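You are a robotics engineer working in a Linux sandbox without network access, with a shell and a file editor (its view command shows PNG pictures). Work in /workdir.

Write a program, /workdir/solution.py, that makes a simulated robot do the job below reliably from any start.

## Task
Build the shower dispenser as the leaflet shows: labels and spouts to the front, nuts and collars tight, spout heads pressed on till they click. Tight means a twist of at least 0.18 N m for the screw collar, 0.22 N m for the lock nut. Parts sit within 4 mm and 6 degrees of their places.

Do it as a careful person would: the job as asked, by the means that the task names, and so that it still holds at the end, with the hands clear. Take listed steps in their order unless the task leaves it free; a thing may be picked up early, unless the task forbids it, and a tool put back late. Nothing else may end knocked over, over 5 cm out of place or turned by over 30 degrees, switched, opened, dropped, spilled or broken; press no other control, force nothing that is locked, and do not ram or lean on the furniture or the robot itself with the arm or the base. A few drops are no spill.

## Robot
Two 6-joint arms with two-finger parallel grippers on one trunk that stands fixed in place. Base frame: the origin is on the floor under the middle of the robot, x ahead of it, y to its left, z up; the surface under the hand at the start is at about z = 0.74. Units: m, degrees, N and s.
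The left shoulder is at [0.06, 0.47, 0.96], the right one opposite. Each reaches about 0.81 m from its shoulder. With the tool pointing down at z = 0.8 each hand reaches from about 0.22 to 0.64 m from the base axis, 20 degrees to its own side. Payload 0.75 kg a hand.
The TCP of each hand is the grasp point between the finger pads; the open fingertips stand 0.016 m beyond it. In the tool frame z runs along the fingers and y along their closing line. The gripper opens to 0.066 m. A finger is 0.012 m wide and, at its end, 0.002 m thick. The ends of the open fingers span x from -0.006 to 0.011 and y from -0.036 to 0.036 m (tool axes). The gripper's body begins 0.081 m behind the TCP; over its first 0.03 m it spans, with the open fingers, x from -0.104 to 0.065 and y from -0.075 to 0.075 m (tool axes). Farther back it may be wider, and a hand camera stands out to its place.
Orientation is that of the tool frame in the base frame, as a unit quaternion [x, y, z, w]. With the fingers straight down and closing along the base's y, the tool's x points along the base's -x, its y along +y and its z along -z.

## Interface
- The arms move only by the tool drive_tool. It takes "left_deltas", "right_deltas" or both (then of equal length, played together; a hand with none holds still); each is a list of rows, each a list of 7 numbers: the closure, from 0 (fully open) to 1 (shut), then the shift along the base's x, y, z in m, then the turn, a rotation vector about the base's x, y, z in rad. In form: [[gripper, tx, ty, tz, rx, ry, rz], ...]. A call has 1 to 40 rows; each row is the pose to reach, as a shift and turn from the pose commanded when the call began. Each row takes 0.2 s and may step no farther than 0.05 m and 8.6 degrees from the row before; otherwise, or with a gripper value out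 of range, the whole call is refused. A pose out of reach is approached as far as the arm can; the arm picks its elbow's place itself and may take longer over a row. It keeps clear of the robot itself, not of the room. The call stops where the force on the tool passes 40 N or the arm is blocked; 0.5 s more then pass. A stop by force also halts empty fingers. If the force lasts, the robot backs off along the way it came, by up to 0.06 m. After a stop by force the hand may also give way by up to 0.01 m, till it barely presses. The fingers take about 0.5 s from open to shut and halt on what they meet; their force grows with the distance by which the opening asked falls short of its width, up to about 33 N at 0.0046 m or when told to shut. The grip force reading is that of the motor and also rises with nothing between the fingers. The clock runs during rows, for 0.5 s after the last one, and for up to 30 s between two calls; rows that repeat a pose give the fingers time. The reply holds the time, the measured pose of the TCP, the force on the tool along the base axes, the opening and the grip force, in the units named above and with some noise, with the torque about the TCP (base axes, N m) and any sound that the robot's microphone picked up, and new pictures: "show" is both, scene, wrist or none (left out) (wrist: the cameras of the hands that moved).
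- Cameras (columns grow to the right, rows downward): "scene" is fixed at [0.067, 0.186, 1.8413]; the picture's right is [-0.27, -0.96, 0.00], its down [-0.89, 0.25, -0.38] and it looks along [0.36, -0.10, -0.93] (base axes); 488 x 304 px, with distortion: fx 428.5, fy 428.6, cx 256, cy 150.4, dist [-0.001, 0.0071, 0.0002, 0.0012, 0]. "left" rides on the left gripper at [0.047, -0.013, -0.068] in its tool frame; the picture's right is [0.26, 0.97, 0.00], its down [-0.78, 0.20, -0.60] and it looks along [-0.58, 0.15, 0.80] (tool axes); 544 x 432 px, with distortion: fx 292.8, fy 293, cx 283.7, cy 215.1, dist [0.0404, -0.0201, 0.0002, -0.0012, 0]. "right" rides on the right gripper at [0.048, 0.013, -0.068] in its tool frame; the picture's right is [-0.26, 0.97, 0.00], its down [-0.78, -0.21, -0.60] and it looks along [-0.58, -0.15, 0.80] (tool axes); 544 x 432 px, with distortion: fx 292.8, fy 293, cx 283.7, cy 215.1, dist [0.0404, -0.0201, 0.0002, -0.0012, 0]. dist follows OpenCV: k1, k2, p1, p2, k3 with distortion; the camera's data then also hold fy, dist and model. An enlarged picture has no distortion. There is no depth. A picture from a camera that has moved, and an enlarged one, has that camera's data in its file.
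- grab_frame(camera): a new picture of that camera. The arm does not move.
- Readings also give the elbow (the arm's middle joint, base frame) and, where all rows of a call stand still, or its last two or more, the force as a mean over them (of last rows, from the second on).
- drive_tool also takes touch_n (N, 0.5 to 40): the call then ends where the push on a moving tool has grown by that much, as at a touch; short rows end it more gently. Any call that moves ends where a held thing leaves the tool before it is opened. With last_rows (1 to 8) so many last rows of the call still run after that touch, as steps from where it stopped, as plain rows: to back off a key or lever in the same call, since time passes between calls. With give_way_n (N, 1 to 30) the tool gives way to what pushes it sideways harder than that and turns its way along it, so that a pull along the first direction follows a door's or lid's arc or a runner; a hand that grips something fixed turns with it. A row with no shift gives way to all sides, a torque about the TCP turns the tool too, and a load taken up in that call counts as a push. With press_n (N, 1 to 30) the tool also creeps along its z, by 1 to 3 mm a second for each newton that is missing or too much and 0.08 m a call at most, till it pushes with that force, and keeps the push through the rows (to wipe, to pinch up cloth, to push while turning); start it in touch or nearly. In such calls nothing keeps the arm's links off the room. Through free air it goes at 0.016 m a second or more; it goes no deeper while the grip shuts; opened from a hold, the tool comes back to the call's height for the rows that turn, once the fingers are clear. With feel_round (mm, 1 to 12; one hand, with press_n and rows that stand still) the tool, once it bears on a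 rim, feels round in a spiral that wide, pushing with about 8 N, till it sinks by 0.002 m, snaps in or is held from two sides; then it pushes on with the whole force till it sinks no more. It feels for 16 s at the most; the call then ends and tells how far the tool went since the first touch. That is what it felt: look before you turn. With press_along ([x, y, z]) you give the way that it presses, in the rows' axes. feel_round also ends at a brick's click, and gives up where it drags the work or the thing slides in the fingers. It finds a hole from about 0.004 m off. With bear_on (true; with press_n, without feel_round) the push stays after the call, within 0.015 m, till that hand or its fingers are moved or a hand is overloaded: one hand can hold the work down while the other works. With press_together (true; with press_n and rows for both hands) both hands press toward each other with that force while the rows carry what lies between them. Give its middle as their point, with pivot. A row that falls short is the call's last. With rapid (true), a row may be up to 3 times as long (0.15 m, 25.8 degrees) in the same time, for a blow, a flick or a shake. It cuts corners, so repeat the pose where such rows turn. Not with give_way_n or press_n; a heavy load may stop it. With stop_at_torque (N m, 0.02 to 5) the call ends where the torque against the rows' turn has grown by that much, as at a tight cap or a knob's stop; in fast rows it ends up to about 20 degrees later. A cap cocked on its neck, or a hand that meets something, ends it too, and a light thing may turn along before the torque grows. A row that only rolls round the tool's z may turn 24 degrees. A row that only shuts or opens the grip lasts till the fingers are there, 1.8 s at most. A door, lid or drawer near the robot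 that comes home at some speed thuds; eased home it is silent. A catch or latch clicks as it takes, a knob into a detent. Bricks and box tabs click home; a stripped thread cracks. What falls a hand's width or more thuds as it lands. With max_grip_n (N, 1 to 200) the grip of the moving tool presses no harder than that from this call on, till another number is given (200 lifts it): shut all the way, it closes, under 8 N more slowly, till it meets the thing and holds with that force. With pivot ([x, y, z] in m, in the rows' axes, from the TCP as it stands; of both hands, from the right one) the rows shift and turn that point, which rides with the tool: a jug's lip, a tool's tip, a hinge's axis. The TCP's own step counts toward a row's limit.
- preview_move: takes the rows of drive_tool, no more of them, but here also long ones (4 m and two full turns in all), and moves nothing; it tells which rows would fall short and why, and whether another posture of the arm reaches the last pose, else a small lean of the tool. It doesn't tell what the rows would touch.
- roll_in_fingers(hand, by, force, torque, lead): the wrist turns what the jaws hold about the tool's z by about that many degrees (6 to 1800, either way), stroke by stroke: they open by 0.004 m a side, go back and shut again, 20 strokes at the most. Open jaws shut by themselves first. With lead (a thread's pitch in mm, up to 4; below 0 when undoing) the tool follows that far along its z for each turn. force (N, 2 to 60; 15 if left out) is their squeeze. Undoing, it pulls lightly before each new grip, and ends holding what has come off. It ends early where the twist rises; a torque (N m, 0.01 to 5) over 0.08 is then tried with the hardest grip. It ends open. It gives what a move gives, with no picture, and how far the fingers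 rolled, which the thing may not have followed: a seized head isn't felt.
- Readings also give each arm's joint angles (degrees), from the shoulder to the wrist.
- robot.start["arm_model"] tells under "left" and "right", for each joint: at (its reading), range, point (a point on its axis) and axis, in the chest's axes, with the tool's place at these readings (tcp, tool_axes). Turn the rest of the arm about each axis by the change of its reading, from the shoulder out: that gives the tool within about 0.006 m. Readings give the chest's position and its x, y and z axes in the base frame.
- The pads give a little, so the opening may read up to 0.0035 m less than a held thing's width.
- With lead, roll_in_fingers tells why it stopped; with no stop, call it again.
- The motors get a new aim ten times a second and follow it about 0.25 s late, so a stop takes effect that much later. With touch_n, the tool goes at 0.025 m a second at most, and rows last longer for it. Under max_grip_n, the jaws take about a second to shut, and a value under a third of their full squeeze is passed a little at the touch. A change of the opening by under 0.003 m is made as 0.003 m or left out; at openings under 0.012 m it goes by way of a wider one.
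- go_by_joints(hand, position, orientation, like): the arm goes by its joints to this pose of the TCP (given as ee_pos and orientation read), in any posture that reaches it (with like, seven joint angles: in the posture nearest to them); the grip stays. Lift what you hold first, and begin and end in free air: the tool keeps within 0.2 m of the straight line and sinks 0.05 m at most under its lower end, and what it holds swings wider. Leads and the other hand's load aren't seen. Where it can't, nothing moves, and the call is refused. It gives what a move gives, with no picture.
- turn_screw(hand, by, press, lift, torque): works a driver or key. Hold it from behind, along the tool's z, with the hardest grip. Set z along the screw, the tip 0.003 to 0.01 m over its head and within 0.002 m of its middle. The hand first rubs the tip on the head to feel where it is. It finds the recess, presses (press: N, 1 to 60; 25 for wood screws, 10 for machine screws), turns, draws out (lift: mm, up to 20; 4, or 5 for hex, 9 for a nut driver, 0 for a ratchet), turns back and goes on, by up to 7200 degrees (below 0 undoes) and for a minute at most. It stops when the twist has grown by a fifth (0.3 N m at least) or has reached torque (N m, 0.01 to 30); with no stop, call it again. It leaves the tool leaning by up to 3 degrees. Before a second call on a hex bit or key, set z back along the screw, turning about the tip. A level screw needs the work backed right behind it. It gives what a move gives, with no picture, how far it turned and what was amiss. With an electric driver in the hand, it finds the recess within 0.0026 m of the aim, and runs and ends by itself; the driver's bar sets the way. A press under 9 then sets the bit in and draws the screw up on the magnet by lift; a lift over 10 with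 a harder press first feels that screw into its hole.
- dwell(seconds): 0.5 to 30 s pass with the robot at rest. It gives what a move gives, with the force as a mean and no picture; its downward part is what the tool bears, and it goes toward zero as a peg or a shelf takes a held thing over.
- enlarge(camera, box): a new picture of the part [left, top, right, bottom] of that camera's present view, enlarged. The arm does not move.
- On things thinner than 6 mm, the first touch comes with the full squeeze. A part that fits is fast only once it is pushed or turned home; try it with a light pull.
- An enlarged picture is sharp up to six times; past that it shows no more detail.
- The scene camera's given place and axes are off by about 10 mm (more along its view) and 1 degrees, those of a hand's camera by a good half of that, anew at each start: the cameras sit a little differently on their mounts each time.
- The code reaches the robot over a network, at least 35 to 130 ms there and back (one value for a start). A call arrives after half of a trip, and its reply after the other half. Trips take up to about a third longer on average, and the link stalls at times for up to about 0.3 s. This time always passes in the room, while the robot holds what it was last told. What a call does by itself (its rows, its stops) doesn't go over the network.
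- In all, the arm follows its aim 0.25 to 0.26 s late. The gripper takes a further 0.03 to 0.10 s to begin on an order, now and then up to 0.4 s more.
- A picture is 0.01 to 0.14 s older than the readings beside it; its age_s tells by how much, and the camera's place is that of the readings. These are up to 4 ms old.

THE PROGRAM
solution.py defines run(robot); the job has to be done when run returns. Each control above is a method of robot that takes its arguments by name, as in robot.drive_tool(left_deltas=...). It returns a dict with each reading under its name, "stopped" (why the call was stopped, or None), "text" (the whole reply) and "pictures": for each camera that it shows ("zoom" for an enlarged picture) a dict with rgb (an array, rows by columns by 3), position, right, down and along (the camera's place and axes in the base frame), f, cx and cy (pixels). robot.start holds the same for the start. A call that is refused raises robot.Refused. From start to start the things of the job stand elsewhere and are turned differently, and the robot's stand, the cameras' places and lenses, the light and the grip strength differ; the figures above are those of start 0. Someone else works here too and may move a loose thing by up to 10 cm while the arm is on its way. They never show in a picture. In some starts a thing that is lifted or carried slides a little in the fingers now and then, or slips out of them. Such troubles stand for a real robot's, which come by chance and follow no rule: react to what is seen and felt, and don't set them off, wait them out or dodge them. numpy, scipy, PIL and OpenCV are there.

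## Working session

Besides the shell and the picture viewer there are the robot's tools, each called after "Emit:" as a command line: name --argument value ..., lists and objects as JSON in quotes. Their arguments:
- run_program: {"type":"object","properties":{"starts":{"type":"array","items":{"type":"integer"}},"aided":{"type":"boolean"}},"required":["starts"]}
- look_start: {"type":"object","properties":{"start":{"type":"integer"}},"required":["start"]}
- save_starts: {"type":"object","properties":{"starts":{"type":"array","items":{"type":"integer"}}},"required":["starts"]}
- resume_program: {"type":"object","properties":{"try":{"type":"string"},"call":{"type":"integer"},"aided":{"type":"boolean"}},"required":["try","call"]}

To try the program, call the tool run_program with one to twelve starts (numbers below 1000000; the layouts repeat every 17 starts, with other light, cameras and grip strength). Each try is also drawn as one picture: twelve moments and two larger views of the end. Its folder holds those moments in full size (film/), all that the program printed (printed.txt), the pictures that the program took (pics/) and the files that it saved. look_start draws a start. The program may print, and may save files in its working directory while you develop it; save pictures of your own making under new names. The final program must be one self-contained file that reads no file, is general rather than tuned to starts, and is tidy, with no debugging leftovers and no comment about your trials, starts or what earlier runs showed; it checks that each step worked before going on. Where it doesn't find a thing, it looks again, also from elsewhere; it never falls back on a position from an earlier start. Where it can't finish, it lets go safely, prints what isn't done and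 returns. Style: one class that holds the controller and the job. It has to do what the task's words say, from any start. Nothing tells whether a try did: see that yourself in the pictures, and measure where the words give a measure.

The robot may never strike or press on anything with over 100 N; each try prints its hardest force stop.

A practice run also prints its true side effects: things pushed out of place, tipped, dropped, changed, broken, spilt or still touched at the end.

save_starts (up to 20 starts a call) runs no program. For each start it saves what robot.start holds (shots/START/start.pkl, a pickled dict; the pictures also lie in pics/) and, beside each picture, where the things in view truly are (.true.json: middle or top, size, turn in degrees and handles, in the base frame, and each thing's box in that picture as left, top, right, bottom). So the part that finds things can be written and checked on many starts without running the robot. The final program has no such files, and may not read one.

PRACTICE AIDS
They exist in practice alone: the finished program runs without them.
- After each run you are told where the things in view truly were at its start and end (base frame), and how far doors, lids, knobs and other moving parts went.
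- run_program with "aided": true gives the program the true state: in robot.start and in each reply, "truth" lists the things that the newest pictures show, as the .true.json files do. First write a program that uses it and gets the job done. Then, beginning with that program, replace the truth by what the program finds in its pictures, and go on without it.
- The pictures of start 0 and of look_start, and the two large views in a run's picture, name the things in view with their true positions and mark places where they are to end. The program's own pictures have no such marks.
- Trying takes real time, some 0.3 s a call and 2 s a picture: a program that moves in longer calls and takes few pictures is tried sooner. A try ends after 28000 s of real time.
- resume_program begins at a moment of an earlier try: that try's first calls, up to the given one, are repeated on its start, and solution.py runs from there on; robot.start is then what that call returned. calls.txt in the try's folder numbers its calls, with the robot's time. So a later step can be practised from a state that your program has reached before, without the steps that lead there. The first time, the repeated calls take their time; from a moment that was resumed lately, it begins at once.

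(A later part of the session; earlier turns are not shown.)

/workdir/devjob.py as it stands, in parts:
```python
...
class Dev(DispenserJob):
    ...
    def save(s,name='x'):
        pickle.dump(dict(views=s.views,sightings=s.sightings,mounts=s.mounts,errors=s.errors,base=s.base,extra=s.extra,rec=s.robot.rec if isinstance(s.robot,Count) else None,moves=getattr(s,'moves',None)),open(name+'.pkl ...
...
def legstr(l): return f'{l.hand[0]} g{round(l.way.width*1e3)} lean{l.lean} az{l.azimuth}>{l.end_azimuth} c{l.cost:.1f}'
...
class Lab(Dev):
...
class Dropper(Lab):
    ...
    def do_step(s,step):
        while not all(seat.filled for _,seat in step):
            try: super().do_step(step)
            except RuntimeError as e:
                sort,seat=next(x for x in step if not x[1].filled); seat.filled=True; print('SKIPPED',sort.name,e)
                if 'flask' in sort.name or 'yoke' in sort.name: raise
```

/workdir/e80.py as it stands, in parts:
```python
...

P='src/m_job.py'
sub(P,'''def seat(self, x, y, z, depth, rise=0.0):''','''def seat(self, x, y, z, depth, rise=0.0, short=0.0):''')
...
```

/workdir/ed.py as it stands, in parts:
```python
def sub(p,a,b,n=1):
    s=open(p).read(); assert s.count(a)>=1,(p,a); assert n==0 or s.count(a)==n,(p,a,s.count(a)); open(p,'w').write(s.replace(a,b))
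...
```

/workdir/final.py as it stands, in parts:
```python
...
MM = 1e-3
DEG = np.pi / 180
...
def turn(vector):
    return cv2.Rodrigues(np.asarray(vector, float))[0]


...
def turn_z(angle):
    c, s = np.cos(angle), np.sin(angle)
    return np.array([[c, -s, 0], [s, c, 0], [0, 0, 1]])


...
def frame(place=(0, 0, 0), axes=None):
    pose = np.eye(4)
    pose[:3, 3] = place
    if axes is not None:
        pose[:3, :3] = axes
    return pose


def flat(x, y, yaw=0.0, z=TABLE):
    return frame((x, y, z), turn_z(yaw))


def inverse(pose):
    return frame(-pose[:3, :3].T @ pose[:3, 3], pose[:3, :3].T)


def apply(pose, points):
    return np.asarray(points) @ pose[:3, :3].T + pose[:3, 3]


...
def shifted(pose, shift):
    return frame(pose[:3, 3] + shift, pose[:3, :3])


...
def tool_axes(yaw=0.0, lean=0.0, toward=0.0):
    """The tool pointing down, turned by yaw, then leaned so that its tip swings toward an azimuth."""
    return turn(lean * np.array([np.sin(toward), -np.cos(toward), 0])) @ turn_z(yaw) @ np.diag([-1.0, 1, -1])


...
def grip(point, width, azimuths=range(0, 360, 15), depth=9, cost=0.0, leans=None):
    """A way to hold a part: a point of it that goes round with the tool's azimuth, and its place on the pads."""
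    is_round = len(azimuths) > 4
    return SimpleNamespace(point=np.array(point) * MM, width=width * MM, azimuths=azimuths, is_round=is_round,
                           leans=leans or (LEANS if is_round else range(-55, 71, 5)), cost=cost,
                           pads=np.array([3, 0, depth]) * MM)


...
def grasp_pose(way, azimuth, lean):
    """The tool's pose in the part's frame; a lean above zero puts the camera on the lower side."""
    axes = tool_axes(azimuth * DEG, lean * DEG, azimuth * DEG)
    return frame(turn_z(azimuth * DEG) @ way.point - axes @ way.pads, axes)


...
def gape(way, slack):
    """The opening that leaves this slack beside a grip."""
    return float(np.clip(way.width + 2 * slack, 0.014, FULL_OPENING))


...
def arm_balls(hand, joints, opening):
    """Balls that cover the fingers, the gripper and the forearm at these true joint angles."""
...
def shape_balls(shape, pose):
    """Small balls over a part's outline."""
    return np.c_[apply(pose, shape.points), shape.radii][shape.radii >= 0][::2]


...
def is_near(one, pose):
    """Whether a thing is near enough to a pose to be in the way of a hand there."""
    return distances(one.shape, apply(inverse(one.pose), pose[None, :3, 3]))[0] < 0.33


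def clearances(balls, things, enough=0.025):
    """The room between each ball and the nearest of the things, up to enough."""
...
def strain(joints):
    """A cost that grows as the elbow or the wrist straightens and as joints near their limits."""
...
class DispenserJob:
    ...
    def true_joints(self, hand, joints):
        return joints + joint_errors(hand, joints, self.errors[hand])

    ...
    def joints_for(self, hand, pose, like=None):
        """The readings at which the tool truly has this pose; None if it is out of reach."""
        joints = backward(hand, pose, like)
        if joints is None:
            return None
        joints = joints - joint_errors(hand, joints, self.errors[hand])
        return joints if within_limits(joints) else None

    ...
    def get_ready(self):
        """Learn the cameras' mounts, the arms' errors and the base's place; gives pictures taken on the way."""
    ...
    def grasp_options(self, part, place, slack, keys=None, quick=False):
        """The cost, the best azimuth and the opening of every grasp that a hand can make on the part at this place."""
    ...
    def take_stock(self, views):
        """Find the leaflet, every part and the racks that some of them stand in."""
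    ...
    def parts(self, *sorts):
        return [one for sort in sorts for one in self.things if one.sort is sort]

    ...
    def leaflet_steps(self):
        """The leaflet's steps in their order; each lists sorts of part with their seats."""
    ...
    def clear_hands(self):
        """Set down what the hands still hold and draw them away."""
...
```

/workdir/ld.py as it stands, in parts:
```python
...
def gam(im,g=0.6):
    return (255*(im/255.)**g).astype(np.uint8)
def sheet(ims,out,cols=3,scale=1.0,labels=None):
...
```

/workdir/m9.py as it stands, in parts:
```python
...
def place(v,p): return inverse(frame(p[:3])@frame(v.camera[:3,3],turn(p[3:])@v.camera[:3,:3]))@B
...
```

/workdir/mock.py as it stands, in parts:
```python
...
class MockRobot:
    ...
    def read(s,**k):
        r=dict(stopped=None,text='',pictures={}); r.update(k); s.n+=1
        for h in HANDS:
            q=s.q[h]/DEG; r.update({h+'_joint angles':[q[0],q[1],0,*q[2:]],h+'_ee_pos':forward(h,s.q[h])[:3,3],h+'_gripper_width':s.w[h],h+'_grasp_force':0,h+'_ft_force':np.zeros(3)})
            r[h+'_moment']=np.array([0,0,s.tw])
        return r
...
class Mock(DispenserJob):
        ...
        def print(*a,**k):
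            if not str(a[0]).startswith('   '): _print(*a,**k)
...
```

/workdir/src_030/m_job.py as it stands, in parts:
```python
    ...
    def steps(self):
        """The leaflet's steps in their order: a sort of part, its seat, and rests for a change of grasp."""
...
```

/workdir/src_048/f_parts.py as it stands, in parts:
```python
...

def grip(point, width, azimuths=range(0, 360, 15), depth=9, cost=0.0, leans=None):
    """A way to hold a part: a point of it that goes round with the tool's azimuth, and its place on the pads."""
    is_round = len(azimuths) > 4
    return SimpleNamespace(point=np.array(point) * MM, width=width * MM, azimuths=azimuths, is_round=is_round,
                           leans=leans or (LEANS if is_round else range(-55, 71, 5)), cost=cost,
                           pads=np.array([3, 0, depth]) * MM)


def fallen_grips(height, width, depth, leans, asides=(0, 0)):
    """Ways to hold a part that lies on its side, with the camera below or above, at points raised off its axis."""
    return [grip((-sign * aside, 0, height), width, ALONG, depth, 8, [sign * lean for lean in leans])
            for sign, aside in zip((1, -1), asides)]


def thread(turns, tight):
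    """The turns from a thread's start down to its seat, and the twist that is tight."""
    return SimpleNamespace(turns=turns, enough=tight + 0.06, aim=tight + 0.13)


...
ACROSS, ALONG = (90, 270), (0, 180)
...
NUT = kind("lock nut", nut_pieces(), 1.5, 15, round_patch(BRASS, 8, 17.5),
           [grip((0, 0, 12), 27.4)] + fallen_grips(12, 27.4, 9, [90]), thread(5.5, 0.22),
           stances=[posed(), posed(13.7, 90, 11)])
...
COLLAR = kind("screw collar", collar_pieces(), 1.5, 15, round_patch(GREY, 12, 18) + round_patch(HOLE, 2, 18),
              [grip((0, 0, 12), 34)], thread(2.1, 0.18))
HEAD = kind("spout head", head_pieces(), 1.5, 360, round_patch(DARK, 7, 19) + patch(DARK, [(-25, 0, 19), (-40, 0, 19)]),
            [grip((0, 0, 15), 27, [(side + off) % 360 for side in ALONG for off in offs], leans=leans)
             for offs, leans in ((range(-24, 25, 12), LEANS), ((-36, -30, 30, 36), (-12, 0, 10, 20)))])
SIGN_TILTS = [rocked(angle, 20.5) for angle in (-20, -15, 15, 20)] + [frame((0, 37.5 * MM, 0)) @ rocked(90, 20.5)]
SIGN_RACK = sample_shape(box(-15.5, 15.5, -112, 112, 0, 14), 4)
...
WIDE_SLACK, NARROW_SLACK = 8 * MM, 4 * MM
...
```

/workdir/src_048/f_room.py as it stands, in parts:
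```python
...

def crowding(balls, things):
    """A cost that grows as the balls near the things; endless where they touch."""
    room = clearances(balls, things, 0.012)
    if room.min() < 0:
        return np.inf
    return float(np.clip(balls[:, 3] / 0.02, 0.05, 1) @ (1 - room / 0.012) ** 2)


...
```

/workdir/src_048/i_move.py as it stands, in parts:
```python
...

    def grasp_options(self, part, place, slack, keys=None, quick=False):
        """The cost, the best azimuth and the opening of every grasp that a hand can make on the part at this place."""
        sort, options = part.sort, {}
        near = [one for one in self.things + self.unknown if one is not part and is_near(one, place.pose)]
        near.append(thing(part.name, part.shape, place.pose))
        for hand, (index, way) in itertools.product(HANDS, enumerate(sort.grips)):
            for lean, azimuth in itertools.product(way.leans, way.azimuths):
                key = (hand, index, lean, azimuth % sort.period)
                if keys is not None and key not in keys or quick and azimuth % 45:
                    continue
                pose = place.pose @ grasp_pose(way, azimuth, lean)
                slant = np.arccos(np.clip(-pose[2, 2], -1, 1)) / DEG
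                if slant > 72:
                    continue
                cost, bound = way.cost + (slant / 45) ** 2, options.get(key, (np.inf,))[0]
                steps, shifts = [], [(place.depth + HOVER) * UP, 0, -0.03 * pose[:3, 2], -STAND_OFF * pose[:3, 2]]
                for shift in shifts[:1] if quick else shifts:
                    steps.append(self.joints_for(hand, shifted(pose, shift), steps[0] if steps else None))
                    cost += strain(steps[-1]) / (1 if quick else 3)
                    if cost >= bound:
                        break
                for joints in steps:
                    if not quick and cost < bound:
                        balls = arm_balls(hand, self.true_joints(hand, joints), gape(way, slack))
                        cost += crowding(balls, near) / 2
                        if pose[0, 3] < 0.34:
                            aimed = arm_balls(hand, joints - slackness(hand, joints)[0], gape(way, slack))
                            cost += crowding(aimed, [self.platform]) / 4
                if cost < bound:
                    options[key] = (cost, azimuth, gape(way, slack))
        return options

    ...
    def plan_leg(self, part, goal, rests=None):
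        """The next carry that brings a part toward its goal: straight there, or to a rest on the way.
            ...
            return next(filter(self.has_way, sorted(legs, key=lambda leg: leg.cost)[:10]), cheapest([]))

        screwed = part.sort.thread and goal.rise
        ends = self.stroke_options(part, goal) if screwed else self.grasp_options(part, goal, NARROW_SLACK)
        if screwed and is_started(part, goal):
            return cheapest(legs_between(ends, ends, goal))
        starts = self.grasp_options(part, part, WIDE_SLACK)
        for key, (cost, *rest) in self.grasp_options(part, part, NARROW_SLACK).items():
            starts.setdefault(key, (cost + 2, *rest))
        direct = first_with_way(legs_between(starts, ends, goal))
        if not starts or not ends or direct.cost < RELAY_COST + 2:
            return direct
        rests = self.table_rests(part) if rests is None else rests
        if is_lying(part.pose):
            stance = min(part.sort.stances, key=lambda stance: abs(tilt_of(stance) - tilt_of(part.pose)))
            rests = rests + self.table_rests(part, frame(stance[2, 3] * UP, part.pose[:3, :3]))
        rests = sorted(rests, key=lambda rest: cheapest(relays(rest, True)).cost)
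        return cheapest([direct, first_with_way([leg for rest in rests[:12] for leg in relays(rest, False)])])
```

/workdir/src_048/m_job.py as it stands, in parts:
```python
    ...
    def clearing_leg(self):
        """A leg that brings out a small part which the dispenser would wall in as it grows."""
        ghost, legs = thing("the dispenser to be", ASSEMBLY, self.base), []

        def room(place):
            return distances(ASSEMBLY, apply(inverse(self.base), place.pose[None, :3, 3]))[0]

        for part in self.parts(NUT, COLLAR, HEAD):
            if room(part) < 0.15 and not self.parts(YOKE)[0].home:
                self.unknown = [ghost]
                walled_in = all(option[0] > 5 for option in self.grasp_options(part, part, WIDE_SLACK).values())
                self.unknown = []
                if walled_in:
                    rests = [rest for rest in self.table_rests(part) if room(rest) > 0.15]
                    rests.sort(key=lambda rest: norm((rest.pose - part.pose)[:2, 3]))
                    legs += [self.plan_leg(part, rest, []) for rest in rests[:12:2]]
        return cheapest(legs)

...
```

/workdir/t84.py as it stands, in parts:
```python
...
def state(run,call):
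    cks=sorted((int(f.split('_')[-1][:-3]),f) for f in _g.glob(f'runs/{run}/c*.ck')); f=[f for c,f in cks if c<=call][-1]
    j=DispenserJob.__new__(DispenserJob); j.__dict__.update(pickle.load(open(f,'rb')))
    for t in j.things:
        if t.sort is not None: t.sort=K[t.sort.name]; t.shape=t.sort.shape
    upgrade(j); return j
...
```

```bash
cd /workdir; python - <<'E'
exec(open('/workdir/lib.py').read())
ims=[cv2.imread(f'runs/048_start224/pics/{n:03d}_right.png')[...,::-1] for n in (83,86,88,91,93,96)]
sheet([gam(i)[::-1,::-1].copy() for i in ims],'v/a.png',3,.9)
E
```

```text
(no output)
```

View /workdir/v/a.png

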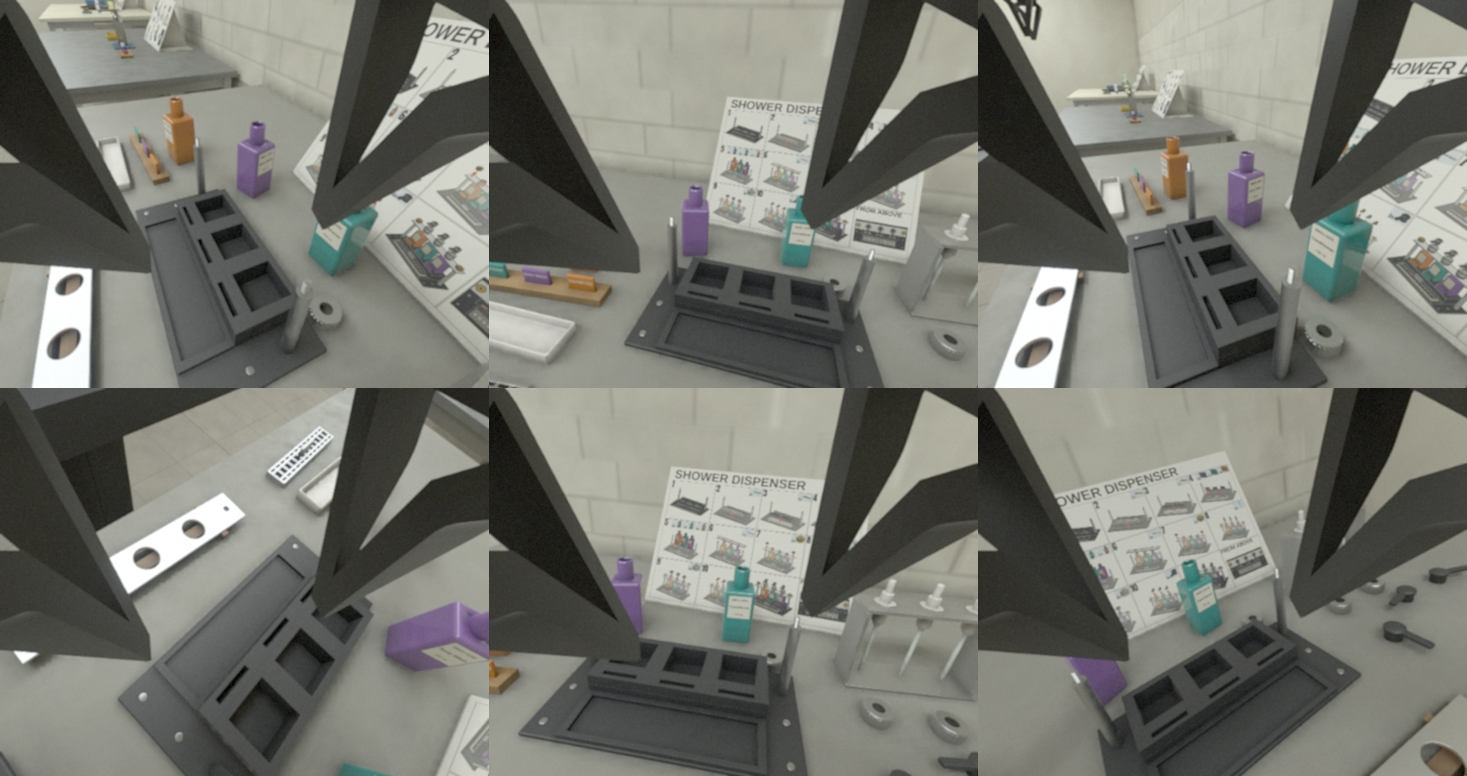

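```bash
cd /workdir; cat > t91.py <<'E'
exec(open('/workdir/t84.py').read().split("\nif __name__=='__main__':\n  n=0")[0])
from multiprocessing import Pool
nf=len(FINGER_BALLS)
def case(arg):
    c,rm,h,dep=arg
    j=state('048_start224',c); j.unknown=[]
    p=max(j.parts(COLLAR),key=lambda p:p.pose[0,3]); p.pose=flat(*p.pose[:2,3])
    near=[o for o in j.things if o is not p and o.name!=rm and is_near(o,p.pose)]
    R=[]; way=grip((0,0,h),34,depth=dep)
    for az in range(0,360,10):
      for lean in range(-40,51,10):
        for side in range(-25,26,5):
          pose=p.pose@frame(way.point)@frame(axes=turn_z(az*DEG)@turn((side*DEG,0,0))@turn_z(-az*DEG))@frame(-way.point)@grasp_pose(way,az,lean)
          room=1; st=0; q=None
          for k,sh in enumerate((0,HOVER*UP,-.03*pose[:3,2],-STAND_OFF*pose[:3,2])):
            q=j.joints_for('right',shifted(pose,sh),q)
            if q is None: room=-1; break
            st=max(st,strain(q))
            b=arm_balls('right',j.true_joints('right',q),gape(way,NARROW_SLACK))
            for o in near:
                cl=clearances(b,[o],.02)
                if o.name=='table': cl=cl+.003
                if cl.min()<room: room=cl.min(); i=cl.argmin(); nm=(o.name,k,np.round(apply(inverse(pose),b[i,:3])*1e3).astype(int).tolist())
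            if room<-.004: break
          if room>-.004 and st<20: R.append((float(round(room*1e3,1)),az,lean,side,float(round(st,1)),nm))
    R.sort(reverse=True); return arg,R[:5],[r for r in R if r[3]==0][:4]
if __name__=='__main__':
  with Pool(6) as P:
    for a,A,B in P.map(case,[(c,rm,h,d) for c,rm in ((110,None),(110,'conditioner flask')) for h,d in ((12,9),(14,12),(16,14))]):
        print('==',a); [print('  ',r) for r in A]; print('  --'); [print('  ',r) for r in B]
E
nproc; time python t91.py; cat src/d_finger.py | head -60
```

```text
2
== (110, None, 12, 9)
   (-0.7, 160, 0, -25, 0.4, ('table', 0, [1, 22, 15]))
   (-1.1, 150, 0, -10, 1.3, ('base', 0, [-14, 0, -108]))
   (-1.2, 130, 10, -15, 0.8, ('base', 0, [-1, 23, 9]))
   (-2.1, 330, 10, 10, 0.6, ('base', 0, [0, 0, -145]))
   (-2.2, 140, 10, -15, 1.3, ('base', 0, [-76, 0, -121]))
  --
== (110, None, 14, 12)
   (1.3, 140, 10, -15, 1.1, ('base', 0, [-76, 0, -121]))
   (0.6, 160, 0, -25, 0.3, ('rack', 2, [10, 64, -113]))
   (0.3, 130, 10, -10, 1.7, ('base', 0, [-17, 36, -48]))
   (-0.2, 150, 0, -10, 1.2, ('base', 0, [-14, 0, -108]))
   (-0.6, 130, 10, -15, 0.7, ('base', 0, [-17, 36, -48]))
  --
   (-3.5, 160, -10, 0, 1.8, ('base', 2, [-17, 36, -78]))
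== (110, None, 16, 14)
   (4.5, 140, 10, -15, 1.1, ('base', 0, [-76, 0, -121]))
   (2.7, 160, 0, -10, 1.4, ('base', 0, [-14, 0, -108]))
   (0.9, 160, 0, -25, 0.2, ('rack', 1, [10, 60, -94]))
   (0.7, 150, 0, -10, 1.1, ('base', 0, [-14, 0, -108]))
   (0.6, 130, 10, -10, 1.6, ('base', 0, [-17, 36, -48]))
  --
   (-3.3, 50, 10, 0, 1.2, ('base', 0, [12, 27, -5]))
   (-3.9, 160, -10, 0, 1.7, ('base', 2, [-17, 36, -78]))
== (110, 'conditioner flask', 12, 9)
   (-0.7, 160, 0, -25, 0.4, ('table', 0, [1, 22, 15]))
   (-1.1, 150, 0, -10, 1.3, ('base', 0, [-14, 0, -108]))
   (-1.2, 130, 10, -15, 0.8, ('base', 0, [-1, 23, 9]))
   (-2.1, 330, 10, 10, 0.6, ('base', 0, [0, 0, -145]))
   (-2.2, 140, 10, -15, 1.3, ('base', 0, [-76, 0, -121]))
  --
== (110, 'conditioner flask', 14, 12)
   (1.3, 140, 10, -15, 1.1, ('base', 0, [-76, 0, -121]))
   (0.6, 160, 0, -25, 0.3, ('rack', 2, [10, 64, -113]))
   (0.3, 130, 10, -10, 1.7, ('base', 0, [-17, 36, -48]))
   (-0.2, 150, 0, -10, 1.2, ('base', 0, [-14, 0, -108]))
   (-0.6, 130, 10, -15, 0.7, ('base', 0, [-17, 36, -48]))
  --
   (-3.5, 160, -10, 0, 1.8, ('base', 2, [-17, 36, -78]))
== (110, 'conditioner flask', 16, 14)
   (4.5, 140, 10, -15, 1.1, ('base', 0, [-76, 0, -121]))
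   (2.7, 160, 0, -10, 1.4, ('base', 0, [-14, 0, -108]))
   (0.9, 160, 0, -25, 0.2, ('rack', 1, [10, 60, -94]))
   (0.7, 150, 0, -10, 1.1, ('base', 0, [-14, 0, -108]))
   (0.6, 130, 10, -10, 1.6, ('base', 0, [-17, 36, -48]))
  --
   (-3.3, 50, 10, 0, 1.2, ('base', 0, [12, 27, -5]))
   (-3.9, 160, -10, 0, 1.7, ('base', 2, [-17, 36, -78]))
# ---------------------------------------------------------------- the fingers, as a hand camera sees them

FINGER_EDGES = (((8.0, 0.0, 16.0), (0.5, 0.0, 16.0)),
                ((-1.4, 0.2, 13.4), (-19.1, 5.1, -35.6)),
                ((9.8, 3.3, 13.4), (17.7, 20.1, -25.6)))
FINGER_BLADE = ((9.5, 0, 16), (9.5, 2.3, 16), (-0.5, 0, 16), (-0.5, 2, 16), (20.5, 5.5, -39), (20.5, 25.8, -39),
                (-20.4, 5.5, -39), (-20.4, 22, -39))
FINGER_ROOT = ((20, 5.4, -37), (20, 26, -37), (26, 6, -42), (26, 27, -42), (30.5, 7, -50), (30.5, 27, -50),
               (31, 8, -64), (31, 27, -64), (-20.4, 5.5, -39), (-29, 8, -64), (-29, 27, -64))


def both_fingers(points, opening):
    points = np.array(points, float) * MM + (0, opening / 2, 0)
    return points, points * (1, -1, 1)


def finger_edges(opening):
    shape = sample_shape([line(*ends / MM)[0] for edge in FINGER_EDGES for ends in both_fingers(edge, opening)], 1.6)
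    return shape.points, shape.ways


def mask_fingers(view, mount):
    view.free[:] = 1
    for part in (FINGER_BLADE, FINGER_ROOT):
        for points in both_fingers(part, view.opening):
            local = apply(inverse(mount), points)
            pixels = local[:, :2] / np.maximum(local[:, 2:], 2 * MM) * view.focal + view.middle
            cv2.fillConvexPoly(view.free, cv2.convexHull(pixels.astype(np.int32)), 0)
    margin = 2 * int(2 + view.focal[0] / 200) + 1
    view.free = cv2.erode(view.free, np.ones((margin, margin), np.uint8))


def find_mount(views, given):
    """The camera's true pose on its gripper, from the fingers' outlines."""
    shifts = np.array(list(itertools.product(np.arange(-18, 18.1, 1.5), repeat=3))) * MM
    shifts = shifts[np.linalg.norm(shifts, axis=1) < 22 * MM]
    scores = np.zeros(len(shifts))
    for view in views:
        view.free[:] = 1
        points, ways = (part[::4] for part in finger_edges(view.opening))
        local = apply(inverse(given), points)[None] - shifts[:, None]
        pixels = project(view, local)
        normals = unit((project(view, local + ways @ given[:3, :3]) - pixels)[..., ::-1] * (1, -1))
        one, other = (colours(view, pixels + side * normals, 2.0).mean(-1) for side in (-5, 5))
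        scores += (np.minimum(abs(one - other) / (one + other + 10), 0.35) * shows(view, pixels)).mean(1)
    rough = given @ frame(shifts[scores.argmax()])
    fit = fit_edges([(view, lambda values, view=view: finger_edges(view.opening),
                      lambda values: inverse(rough @ nudge(values))) for view in views],
                    [2.5 * MM] * 3 + [0.35 * DEG] * 3)
    return rough @ nudge(fit.values), fit.share
real	0m6.759s
user	0m12.544s
sys	0m0.106s
```

```bash
cd /workdir; cat > t93.py <<'E'
exec(open('/workdir/t84.py').read().split("\nif __name__=='__main__':\n  n=0")[0])
from multiprocessing import Pool
def row(arg):
    c,dx=arg; j=state('048_start224',c); j.unknown=[]
    p=max(j.parts(COLLAR),key=lambda p:p.pose[0,3]); x,y=p.pose[:2,3]; out=[]
    for dy in range(-80,81,10):
        p.pose=flat(x+dx*MM,y+dy*MM)
        if clearances(shape_balls(p.shape,p.pose),[o for o in j.things if o is not p and o.name!='table']).min()<0: out.append('   x '); continue
        o=j.grasp_options(p,p,NARROW_SLACK); out.append('%5.1f'%min(v[0] for v in o.values()) if o else '   - ')
    return '%4d '%dx+''.join(out)
if __name__=='__main__':
  with Pool(2) as P:
    for c in (110,987):
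      print('     '+''.join('%5d'%d for d in range(-80,81,10)))
      print('\n'.join(P.map(row,[(c,dx) for dx in range(-40,31,10)])))
E
time python t93.py; cat src/e_arm.py | sed -n 1,98p; grep -n "def berth" -A6 src/*.py
```

```text
       -80  -70  -60  -50  -40  -30  -20  -10    0   10   20   30   40   50   60   70   80
 -40   3.8  3.3  3.3   -    x    x    x    x    x    x    x    x    x    x    x    x    x 
 -30   4.0  4.7  5.3   -    x    x    x    x    x    x    x    x    x    x    x    x    x 
 -20    -   6.5  6.3   -    x    x    x    x    x    x    x    x    x    x    x    x    x 
 -10    -    -    -    -    x    x    x    x    x    x    x    x    x    x    x    x    x 
   0    -    -    -    -    -    -    -    -    -    -    -    -    -    -    -    -    - 
  10    -    -    -    -    -    -    -    -    -    -    -    -    -    -    -    -    - 
  20    -    -    -    -    -    -    -   3.1   -    -    -    -    -   3.3  3.2  3.8   - 
  30    -    -    -    -    -    -    -   3.3  2.8   -    -    x    x    x    x    x    x 
       -80  -70  -60  -50  -40  -30  -20  -10    0   10   20   30   40   50   60   70   80
 -40   2.7  3.0  3.2   -    x    x    x    x    x    x    x    x    x    x    x    x    x 
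 -30   2.8  4.3  5.0   -    x    x    x    x    x    x    x    x    x    x    x    x    x 
 -20    -   6.0  6.1   -    x    x    x    x    x    x    x    x    x    x    x    x    x 
 -10    -    -    -    -    x    x    x    x    x    x    x    x    x    x    x    x    x 
   0    -    -    -    -    -    -    -    -    -    -    -    -    -    -    -    -    - 
  10    -    -    -    -    -    -    -    -    -    -    -    -    -    -    -    -    - 
  20    -    -    -    -    -    -    -    -    -    -    -    -    -    -    -    -    - 
  30    -    -    -    -    -    -    -    -    -    -    -    -    -    -    -    -    - 
# ---------------------------------------------------------------- the arms

UPPER_ARM, FOREARM, ELBOW_OFFSET, TOOL_LENGTH = 0.3, 0.3, 0.05955, 0.1997
SIDE = {"left": 1, "right": -1}
JOINT_LOW = np.array([-170, -100, 16, -170, -100, -170]) * DEG
JOINT_HIGH = np.array([170, 66, 172, 170, 121, 170]) * DEG
JOINT_PLAY = np.array([[0.28, 0.22, 0.15, 0.1, 0.08, 0.15], [0, 0.06, 0.055, 0, 0, 0]]) * DEG
JOINT_SAG = np.array([[0, 0.21, 0, 0, 0, 0], [0, 0.13, 0.13, 0.5, 0.4, 0]]) * DEG
STIFFNESS = np.array([200, 200, 200, 60, 60, 60])
LEARNING = np.array([0.3, 0.35, 0.3, 0.2, 0.25, 0.15])
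ERROR_SPREAD = np.r_[[3 * DEG] * 6, np.array([0.01, 0.2, 0.3, 0.7, 0.7, 0.01]) * DEG, [0.4 * MM] * 3, [0.3 * DEG] * 3]


def other_hand(hand):
    return HANDS[1 - HANDS.index(hand)]


def shoulder_of(hand):
    return np.array([0.06, SIDE[hand] * 0.47, 0.96])


def chain(hand, joints):
    """The elbow, the wrist, the tool's pose and the six joint axes."""
    s = -SIDE[hand]
    upper = turn_z(s * joints[0]) @ turn_y(joints[1])
    fore = upper @ turn_y(joints[2])
    rolled = fore @ turn_z(s * joints[3])
    tool = rolled @ turn_y(joints[4]) @ turn_z(s * joints[5])
    elbow = shoulder_of(hand) + upper @ (ELBOW_OFFSET, 0, UPPER_ARM)
    wrist = elbow + FOREARM * fore[:, 2]
    axes = np.array([s * UP, upper[:, 1], upper[:, 1], s * fore[:, 2], rolled[:, 1], s * tool[:, 2]])
    return elbow, wrist, frame(wrist + TOOL_LENGTH * tool[:, 2], tool), axes


def forward(hand, joints):
    return chain(hand, joints)[2]


def backward(hand, pose, like=None):
    """The joint angles for a pose, elbow up; None where the wrist cannot get there."""
    s = -SIDE[hand]
    wrist = pose[:3, 3] - TOOL_LENGTH * pose[:3, 2] - shoulder_of(hand)
    upper, lean = np.hypot(UPPER_ARM, ELBOW_OFFSET), np.arctan2(ELBOW_OFFSET, UPPER_ARM)
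    cosine = (wrist @ wrist - upper ** 2 - FOREARM ** 2) / (2 * upper * FOREARM)
    if abs(cosine) > 1:
        return None
    bend, azimuth = np.arccos(cosine), np.arctan2(wrist[1], wrist[0])
    lift = (np.arctan2(np.hypot(*wrist[:2]), wrist[2])
            - np.arctan2(FOREARM * np.sin(bend), upper + FOREARM * np.cos(bend)))
    rest = (turn_z(azimuth) @ turn_y(lift + bend)).T @ pose[:3, :3]
    joints = np.array([s * azimuth, lift - lean, bend + lean, s * np.arctan2(rest[1, 2], rest[0, 2]),
                       np.arccos(np.clip(rest[2, 2], -1, 1)), s * np.arctan2(rest[2, 1], -rest[2, 0])])
    if like is not None:
        joints[5] = like[5] + wrap(joints[5] - like[5])
    return joints


def jacobian(hand, joints, point=None):
    """How a point on the tool shifts and turns with each joint, in the base's axes."""
    elbow, wrist, tool, axes = chain(hand, joints)
    pivots = np.array([shoulder_of(hand)] * 2 + [elbow] + [wrist] * 3)
    return np.r_[np.cross(axes, (tool[:3, 3] if point is None else point) - pivots).T, axes.T]


def weight_torques(hand, joints):
    """Roughly what the arm's own weight asks of each joint, in N m."""
    elbow, wrist, tool, axes = chain(hand, joints)
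    pivots = np.array([shoulder_of(hand)] * 2 + [elbow] + [wrist] * 3)
    levers = 0.9 * (apply(tool, (-0.012, 0, -0.115)) - pivots)
    levers[:3] += 0.8 * ((elbow + wrist) / 2 - pivots[:3])
    levers[:2] += 0.8 * (elbow - pivots[:2]) / 2
    return 9.81 * (levers[:, 0] * axes[:, 1] - levers[:, 1] * axes[:, 0])


def slackness(hand, joints):
    """How far each joint sags below its aim, and by how much friction lets it stop short."""
    weight = weight_torques(hand, joints)
    return JOINT_SAG[0] + JOINT_SAG[1] * weight, JOINT_PLAY[0] + JOINT_PLAY[1] * abs(weight)


def joint_errors(hand, joints, errors):
    """How far the true joints stand from their readings: fixed offsets and bending under weight."""
    return errors[:6] + errors[6:12] * weight_torques(hand, joints)


def within_limits(joints):
    return joints is not None and bool(np.all((joints > JOINT_LOW) & (joints < JOINT_HIGH))) and joints[4] > 12 * DEG


def read_joints(reply, hand):
    """The six joint angles, refined by the tool's place, which is read more finely."""
    angles = np.array(reply[hand + "_joint angles"]) * DEG
    joints = np.r_[angles[:2], angles[3:]]
    slopes = np.r_[jacobian(hand, joints)[:3] / (0.1 * MM), np.eye(6) / (0.03 * DEG)]
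    misses = np.r_[reply[hand + "_ee_pos"] - forward(hand, joints)[:3, 3], np.zeros(6)] / (0.1 * MM)
    return joints + np.linalg.lstsq(slopes, misses, rcond=None)[0]


src/f_parts.py:198:def berth(pose, depth=0.0, rise=0.0, short=None):
src/f_parts.py-199-    """A place that a part enters from above by a depth, of which the last rise is screwed or pressed.
src/f_parts.py-200-
src/f_parts.py-201-    A part that is less than short of the bottom has found its way in.
src/f_parts.py-202-    """
src/f_parts.py-203-    short = short or (3.2 * MM if rise else np.clip(0.42 * depth, 3.5 * MM, 6 * MM))
src/f_parts.py-204-    return SimpleNamespace(pose=pose, depth=depth, rise=rise, short=short, filled=False)
real	0m9.841s
user	0m18.647s
sys	0m0.113s
```

```bash
cd /workdir; cat > t94.py <<'E'
exec(open('/workdir/t84.py').read().split("\nif __name__=='__main__':\n  n=0")[0])
from multiprocessing import Pool
from scipy.optimize import minimize
def case(arg):
    c,mode,rm=arg; rng=np.random.default_rng(0)
    j=state('048_start224',c); j.unknown=[]
    p=max(j.parts(COLLAR),key=lambda p:p.pose[0,3]); p.pose=flat(*p.pose[:2,3])
    near=[o for o in j.things if o is not p and o.name not in rm and is_near(o,p.pose) and o.name!='table']
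    def f(v,info=False):
        az,lean,side=v[:3]; xo=np.clip(v[3],-1,9)
        if mode=='A': off,w,g,h=0,34,42,max(2+21*abs(np.sin(side*DEG)),13-17*abs(np.sin(side*DEG)))
        if mode=='B+': off,w,g,h=12.3,9.4,17,12
        if mode=='B-': off,w,g,h=-12.3,9.4,17,12
        if mode=='C': off,w,g,h=0,0,0,14
        pt=np.array([0,off,h])*MM; axes=turn_z(az*DEG)@turn((side*DEG,0,0))@tool_axes(0,lean*DEG,0)
        pose=p.pose@frame(turn_z(az*DEG)@pt-axes@(np.array([xo if mode=='A' else 4.5,0,16-abs(np.sin(lean*DEG))*3])*MM),axes)
        room=1; q=None; st=0; nm=None
        for k,sh in enumerate((0,HOVER*UP,-.03*pose[:3,2],-STAND_OFF*pose[:3,2])):
            q=j.joints_for('right',shifted(pose,sh),q)
            if q is None: return 100
            st=max(st,(27-q[2]/DEG),18-q[4]/DEG)
            b=arm_balls('right',j.true_joints('right',q),g*MM)
            for o in near:
                cl=clearances(b,[o],.02)
                if cl.min()<room: room=cl.min(); i=cl.argmin(); nm=(o.name,k,np.round(apply(inverse(pose),b[i,:3])*1e3).astype(int).tolist())
        if info: return round(room*1e3,1),np.round(v).astype(int).tolist(),round(q[2]/DEG),nm
        return -room*1e3+st+max(0,abs(side)-(20 if mode!='C' else 35))
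    S=[np.r_[rng.uniform(0,360),rng.uniform(-50,60),rng.uniform(-25,25),4] for _ in range(2500)]
    S.sort(key=f); R=[]
    for s in S[:16]:
        r=minimize(f,s,method='Nelder-Mead',options=dict(maxfev=160,initial_simplex=s+np.r_[np.zeros((1,4)),np.eye(4)*4])); R.append((r.fun,f(r.x,True)))
    R.sort(key=lambda r:r[0]); O=[]
    for r in R:
        if all(abs(r[1][1][0]-o[1][0])>12 for o in O): O.append(r[1])
    return arg,O[:5]
if __name__=='__main__':
  with Pool(2) as P:
    for a,A in P.map(case,[(110,m,rm) for rm in ((),('conditioner flask',)) for m in ('A','B+','B-','C')]):
        print('==',a); [print('  ',r) for r in A]
E
time python t94.py | sed 's/np.float64//'
```

```text
== (110, 'A', ())
   ((7.8), [145, 3, -9, -4], 44, ('base', 0, [0, 23, 12]))
   ((5.6), [159, 3, -7, 8], 36, ('base', 0, [-14, 0, -108]))
   ((5.3), [313, -1, 6, 10], 38, ('base', 2, [18, -36, -72]))
   ((2.1), [193, -2, -7, 6], 36, ('base', 0, [-76, 0, -121]))
   ((1.7), [30, 8, 12, 14], 41, ('base', 0, [13, 28, -10]))
== (110, 'B+', ())
   ((10.6), [220, -5, -2, 5], 38, ('base', 0, [-10, -36, -83]))
   ((7.8), [316, 1, 12, 9], 52, ('base', 0, [51, -12, -83]))
   ((7.5), [148, 5, -5, 1], 35, ('base', 0, [1, 10, 15]))
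   ((7.2), [334, 8, 4, -8], 42, ('base', 0, [14, -17, -17]))
   ((5.7), [194, -4, -3, 12], 40, ('base', 0, [-76, 0, -121]))
== (110, 'B-', ())
   ((12.3), [133, 12, -14, 3], 47, ('rack', 2, [51, 12, -113]))
   ((8.8), [158, 1, -9, 7], 39, ('base', 0, [-14, 0, -108]))
   ((8.2), [67, 1, -12, 5], 40, ('base', 0, [10, 49, -83]))
   ((5.5), [37, 14, 1, 9], 59, ('rack', 2, [16, -72, -106]))
   ((1.6), [187, -3, -16, 72], 47, ('base', 0, [-76, 0, -121]))
== (110, 'C', ())
   ((13.5), [136, 10, -10, 2], 41, ('conditioner flask', 0, [-5, -72, -76]))
   ((11.9), [216, -5, -6, 4], 37, ('base', 0, [-10, -36, -83]))
   ((7.8), [314, -1, 5, 7], 37, ('conditioner flask', 0, [0, 72, -76]))
   ((6.0), [66, 2, -6, 5], 37, ('base', 0, [10, 35, -83]))
   ((4.1), [340, 13, -3, 7], 39, ('base', 0, [10, -36, -83]))
== (110, 'A', ('conditioner flask',))
   ((9.8), [149, 2, -7, -2], 37, ('base', 0, [-14, 0, -108]))
   ((5.3), [313, -1, 6, 10], 38, ('base', 2, [18, -36, -72]))
   ((4.2), [166, -9, 2, -1], 37, ('base', 0, [-14, 0, -108]))
   ((2.1), [193, -2, -7, 6], 36, ('base', 0, [-76, 0, -121]))
   ((1.7), [30, 8, 12, 14], 41, ('base', 0, [13, 28, -10]))
== (110, 'B+', ('conditioner flask',))
   ((11.2), [220, -5, -2, 8], 36, ('rack', 2, [-16, 72, -106]))
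   ((10.3), [314, -3, 10, 13], 41, ('base', 0, [14, -17, -17]))
   ((7.8), [149, 5, -5, 2], 33, ('base', 0, [1, 10, 15]))
   ((6.9), [338, 10, 3, 25], 43, ('base', 0, [14, -17, -17]))
   ((5.7), [194, -4, -3, 12], 40, ('base', 0, [-76, 0, -121]))
== (110, 'B-', ('conditioner flask',))
   ((13.1), [134, 13, -13, 9], 42, ('base', 0, [-7, 16, -14]))
   ((12.7), [42, 8, 4, 6], 39, ('base', 0, [10, 49, -83]))
   ((11.3), [147, 5, -11, -47], 40, ('base', 0, [-7, 16, -14]))
   ((9.2), [59, 4, -8, 8], 40, ('base', 0, [10, 49, -83]))
   ((1.6), [187, -3, -16, 72], 47, ('base', 0, [-76, 0, -121]))
== (110, 'C', ('conditioner flask',))
   ((14.0), [137, 11, -9, 2], 37, ('base', 0, [-7, 7, -14]))
   ((12.6), [217, -4, -6, 3], 35, ('rack', 2, [-16, 72, -106]))
   ((10.9), [43, 9, 10, -6], 38, ('base', 0, [10, 49, -83]))
   ((8.1), [313, -1, 5, 10], 36, ('base', 0, [51, -12, -83]))
   ((4.1), [340, 13, -3, 7], 39, ('base', 0, [10, -36, -83]))
real	0m44.626s
user	1m26.860s
sys	0m0.155s
```

```bash
cd /workdir; grep -n "grips" src/*.py | grep -v "^src/f_parts"; sed -n 1,40p src/k_screw.py; sed -n 186,260p src/f_parts.py; cat dev_solution.py
```

```text
src/i_move.py:131:        for hand, (index, way) in itertools.product(HANDS, enumerate(sort.grips)):
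src/i_move.py:188:                                    key=key, part=part, hand=key[0], way=part.sort.grips[key[1]], lean=key[2],
src/k_screw.py:5:        way, options, step, count = part.sort.grips[0], {}, 7.5, 48
    # ------------------------------------------------------------ screwing

    def stroke_options(self, part, place):
        """For each hand and lean, the best arc to turn a part through at this place: cost, start, opening, span."""
        way, options, step, count = part.sort.grips[0], {}, 7.5, 48
        opening = gape(way, NARROW_SLACK)
        others = [one for one in self.things if one is not part and is_near(one, place.pose)]
        for hand, lean in itertools.product(HANDS, LEANS):
            rolls, costs = [], []
            for index in range(count):
                pose = place.pose @ grasp_pose(way, -step * index, lean)
                joints = self.joints_for(hand, pose)
                cost = (strain(joints) + strain(self.joints_for(hand, shifted(pose, (place.depth + HOVER) * UP)))) / 2
                if cost < np.inf:
                    balls = arm_balls(hand, self.true_joints(hand, joints), opening)
                    cost += (crowding(balls + (0, 0, 0, 3 * MM), others)
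                             + crowding(balls, [thing(part.name, part.shape, place.pose)])) / 2
                costs.append(cost)
                rolls.append(0 if joints is None else joints[5])
            for first, steps in itertools.product(range(count), range(4, 21, 2)):
                arc = np.arange(first, first + steps + 1) % count
                cost = np.take(costs, arc).mean() + (lean / 45) ** 2 + 240 / (step * steps)
                smooth = abs(np.diff(np.take(rolls, arc))).max() < 30 * DEG
                if smooth and cost < options.get((hand, 0, lean, 0), (np.inf,))[0]:
                    options[hand, 0, lean, 0] = (cost, 360 - step * first, opening, step * steps)
        return options

    def twist(self, hand, pose, grasp, start, end, **options):
        """Turn the hand about a part's axis, in degrees, as far as it reaches; gives the azimuth that it got to."""
        path = [self.joints[hand]]
        for azimuth in np.linspace(start, end, 2 + int(abs(end - start) / 6.5))[1:]:
            joints = self.joints_for(hand, pose @ frame(axes=turn_z(azimuth * DEG)) @ grasp, path[-1])
            path += [] if joints is None else [joints]
        stopped = self.drive({hand: path[1:] + path[-1:]}, free=self.closures[hand] < 1, **options)["stopped"]
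        if stopped and "torque" not in stopped:
            raise RuntimeError("the %s hand was stopped in a turn" % hand)
        middle = (start + end) / 2
        return middle + wrap(yaw_of(inverse(pose) @ self.tool(hand) @ inverse(grasp)) / DEG - middle, 360)

    def torque(self, hand):
NEAR_LOAD = sample_shape(rod(130, 0, 135), 4)
BACKDROP = sample_shape(box(0, 200, -350, 350, 0, 310), 4)
PLATFORM = sample_shape(box(-200, 174, -620, 620, 33, 95) + rod(60, 0, 900) + rod(90, 93, 270, 60, 470)
                        + rod(90, 93, 270, 60, -470), 4)


def thing(name, shape, pose, sort=None):
    """Something in the room; a part also has a sort, and a depth to which it stands in something."""
    return SimpleNamespace(name=name, shape=shape, pose=pose, sort=sort, depth=0.0, home=False, clicked=False,
                           share=1.0, faces=np.zeros(4), failures=[])


def berth(pose, depth=0.0, rise=0.0, short=None):
    """A place that a part enters from above by a depth, of which the last rise is screwed or pressed.

    A part that is less than short of the bottom has found its way in.
    """
    short = short or (3.2 * MM if rise else np.clip(0.42 * depth, 3.5 * MM, 6 * MM))
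    return SimpleNamespace(pose=pose, depth=depth, rise=rise, short=short, filled=False)


def is_lying(pose):
    return tilt_of(pose) > 35 * DEG


def yaw_spread(part, spread):
    """How far a resting part may be turned when its ends are off by a spread; next to nothing if that cannot show."""
    if is_lying(part.pose):
        return spread / (0.01 + part.shape.high[2] / 2)
    return spread / (0.01 + part.shape.high[1]) if part.sort.period > 60 else 0.01 * DEG


def is_started(part, seat):
    """Whether a part stands on the thread or the stem of its seat."""
    miss = gap(seat.pose, part.pose)
    return norm(miss[:2]) < 4 * MM and abs(miss[2]) < seat.rise + 3 * MM


def cheapest(legs):
    return min(legs, key=lambda leg: leg.cost, default=SimpleNamespace(cost=np.inf, part=None))


def mistrust(key, failures):
    """A cost for a grasp being like those that failed; each is given as hand, grip, lean and azimuth."""
    return sum((key[1] == old[1]) * (1 + 2 * (key[0] == old[0] and abs(key[2] - old[2]) < 15)) for old in failures)


def grasp_pose(way, azimuth, lean):
    """The tool's pose in the part's frame; a lean above zero puts the camera on the lower side."""
    axes = tool_axes(azimuth * DEG, lean * DEG, azimuth * DEG)
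    return frame(turn_z(azimuth * DEG) @ way.point - axes @ way.pads, axes)


def least_width(way):
    """The least opening that the fingers read with the part between them."""
    return max(0.4 * MM, way.width - 5 * MM)


def gape(way, slack):
    """The opening that leaves this slack beside a grip."""
    return float(np.clip(way.width + 2 * slack, 0.014, FULL_OPENING))


WIDE_SLACK, NARROW_SLACK = 8 * MM, 4 * MM
HOVER, STAND_OFF = 12 * MM, 70 * MM
PLATFORM_DOUBT = 12 * MM
RELAY_COST = 5
exec(open('/workdir/devjob.py').read())
import traceback
def run(robot):
    j=Lab(robot)
    try: j.build(); j.clear_hands(); print('DONE',j.robot.n,round(time.time()-j.t0))
    except Exception: print(traceback.format_exc())
    finally: j.save()
```

```bash
cd /workdir; python - <<'E'
from ed import *
p='src/f_parts.py'
sub(p,'''def grip(point, width, azimuths=range(0, 360, 15), depth=9, cost=0.0, leans=None):''','''def grip(point, width, azimuths=range(0, 360, 15), depth=9, cost=0.0, leans=None, cant=0):''')
sub(p,'''                           pads=np.array([3, 0, depth]) * MM)
''','''                           pads=np.array([3, 0, depth]) * MM, cant=cant * DEG)


def canted_grips(height, width, azimuths=range(0, 360, 5)):
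    """Ways to take a part out of a tight spot by the fingertips, with the tool tipped toward one finger."""
    return [grip((0, 0, height), width, azimuths, 12, 2, range(-20, 29, 4), cant) for cant in (-10, -6, -2, 2, 6, 10)]
''')
sub(p,'''[grip((0, 0, 12), 27.4)] + fallen_grips(12, 27.4, 9, [90]), thread(5.5, 0.22),''','''[grip((0, 0, 12), 27.4)] + fallen_grips(12, 27.4, 9, [90]) + canted_grips(14, 27.4), thread(5.5, 0.22),''')
sub(p,'''[grip((0, 0, 12), 34)], thread(2.1, 0.18))''','''[grip((0, 0, 12), 34)] + canted_grips(14, 34), thread(2.1, 0.18))''')
sub(p,'''((-36, -30, 30, 36), (-12, 0, 10, 20)))])''','''((-36, -30, 30, 36), (-12, 0, 10, 20)))]
            + canted_grips(16, 27, [(side + off) % 360 for side in ALONG for off in range(-36, 37, 6)]))''')
sub(p,'''    axes = tool_axes(azimuth * DEG, lean * DEG, azimuth * DEG)
    return frame(turn_z(azimuth * DEG) @ way.point - axes @ way.pads, axes)''','''    axes = tool_axes(0, lean * DEG)
    axes = turn((way.cant, 0, 0)) @ axes if way.cant else axes
    return frame(axes=turn_z(azimuth * DEG)) @ frame(way.point - axes @ way.pads, axes)''')
p='src/i_move.py'
sub(p,'keys=None, quick=False):','keys=None, quick=False, canted=False):')
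sub(p,'''                if keys is not None and key not in keys or quick and azimuth % 45:
''','''                if (key not in keys if keys else way.cant and not canted) or quick and azimuth % 45 >= 15:
''')
sub(p,'''            starts.setdefault(key, (cost + 2, *rest))
''','''            starts.setdefault(key, (cost + 2, *rest))
        starts = starts or self.grasp_options(part, part, NARROW_SLACK, canted=True)
''')
sub('src/m_job.py','self.plan_leg(part, rest, []) for rest in rests[:12:2]','self.plan_leg(part, rest, [rest]) for rest in rests[:12:2]')
E
python build.py; cat > t95.py <<'E'
exec(open('/workdir/t84.py').read().split("\nif __name__=='__main__':\n  n=0")[0])
j=state('048_start224',110); j.unknown=[]
p=max(j.parts(COLLAR),key=lambda p:p.pose[0,3]); t0=time.time()
o=j.grasp_options(p,p,NARROW_SLACK,canted=True); print(len(o),time.time()-t0)
for k,v in sorted(o.items(),key=lambda kv:kv[1][0])[:12]:
    way=COLLAR.grips[k[1]]; pose=p.pose@grasp_pose(way,v[1],k[2]); q=j.joints_for('right',pose)
    print(k,round(way.cant/DEG),round(v[0],1),v[1],'room %.1f'%(1e3*clearances(arm_balls('right',j.true_joints('right',q),v[2]),[t for t in j.things if t is not p]).min()),round(q[2]/DEG))
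t0=time.time(); l=j.clearing_leg(); print(time.time()-t0, l.cost, l.part and (legstr(l),l.way.cant/DEG,l.place.pose[:3,3]))
E
python t95.py
```

```text
4 2.4717652797698975
('right', 1, 4, 0) -10 4.8 150 room 3.6 44
('right', 1, 0, 10) -10 5.0 160 room 0.2 47
('right', 1, 8, 5) -10 5.4 140 room 0.1 44
('right', 1, 16, 10) -10 5.9 130 room 1.1 44
25.411784648895264 13.282497480575056 ('r g34 lean4 az150>210 c13.3', -10.0, array([ 0.39584855, -0.37629938,  0.74      ]))
```

```bash
cd /workdir; python - <<'E'
from ed import *
p='src/f_room.py'
sub(p,'''def crowding(balls, things):
    """A cost that grows as the balls near the things; endless where they touch."""
    room = clearances(balls, things, 0.012)
    if room.min() < 0:
        return np.inf
    return float(np.clip(balls[:, 3] / 0.02, 0.05, 1) @ (1 - room / 0.012) ** 2)''','''def crowding(balls, things, overlap=0.0):
    """A cost that grows as the balls near the things; endless where they reach into them by more than an overlap."""
    room = clearances(balls, things, 0.012)
    if room.min() < -overlap:
        return np.inf
    return float(np.clip(balls[:, 3] / 0.02, 0.05, 1) @ (1 - room / 0.012) ** 2) + 2 * max(0.0, -room.min() / MM)''')
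p='src/i_move.py'
sub(p,'cost += crowding(balls, near) / 2','cost += crowding(balls, near, 4 * MM * canted) / 2')
E
python build.py; python t95.py; cat > t96.py <<'E'
exec(open('/workdir/t84.py').read().split("\nif __name__=='__main__':\n  n=0")[0])
j=state('048_start224',110); j.unknown=[]
p=max(j.parts(COLLAR),key=lambda p:p.pose[0,3]); x,y=p.pose[:2,3]
for dx in (-3,3,10):
  out=[]
  for dy in (-20,-8,-3,3,8,20):
    p.pose=flat(x+dx*MM,y+dy*MM); o=j.grasp_options(p,p,NARROW_SLACK,canted=True); out.append((len(o),round(float(min([v[0] for v in o.values()],default=0)),1)))
  print(dx,out)
E
python t96.py
cat > solution.py <<'E'
exec(open('/workdir/devjob.py').read())
import traceback
def run(robot):
    j=Lab(robot)
    try:
        j.take_stock(j.get_ready()); j.steps=j.leaflet_steps(); j.do_step(j.steps[0]); j.clear_hands(); print('DONE',j.robot.n,round(time.time()-j.t0))
    except Exception: print(traceback.format_exc())
    finally: j.save()
E
```

```text
38 2.7362711429595947
('right', 1, 4, 0) -10 4.8 150 room 3.6 44
('right', 1, 0, 10) -10 5.0 160 room 0.2 47
('right', 1, 0, 0) -10 5.4 165 room -0.0 46
('right', 1, 8, 5) -10 5.4 140 room 0.1 44
('right', 1, 0, 5) -10 5.5 155 room -0.4 48
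('right', 1, 16, 10) -10 5.9 130 room 1.1 44
('right', 1, 4, 10) -10 6.4 145 room -0.4 46
('right', 2, -4, 10) -6 6.6 160 room -0.7 45
('right', 2, -4, 0) -6 6.8 165 room -1.5 45
('right', 2, -4, 5) -6 7.5 170 room -2.0 44
('right', 6, 0, 10) 10 8.0 325 room -0.8 48
('right', 3, -8, 5) -2 8.7 170 room -2.7 44
32.66018557548523 13.282497480575056 ('r g34 lean4 az150>210 c13.3', -10.0, array([ 0.39584855, -0.37629938,  0.74      ]))
-3 [(44, 4.2), (44, 4.2), (33, 4.7), (25, 5.4), (24, 5.9), (19, 6.6)]
3 [(47, 4.1), (49, 4.1), (54, 4.4), (47, 4.7), (40, 5.3), (35, 4.8)]
10 [(56, 3.6), (63, 4.0), (70, 4.2), (64, 4.5), (65, 4.6), (63, 4.4)]
```

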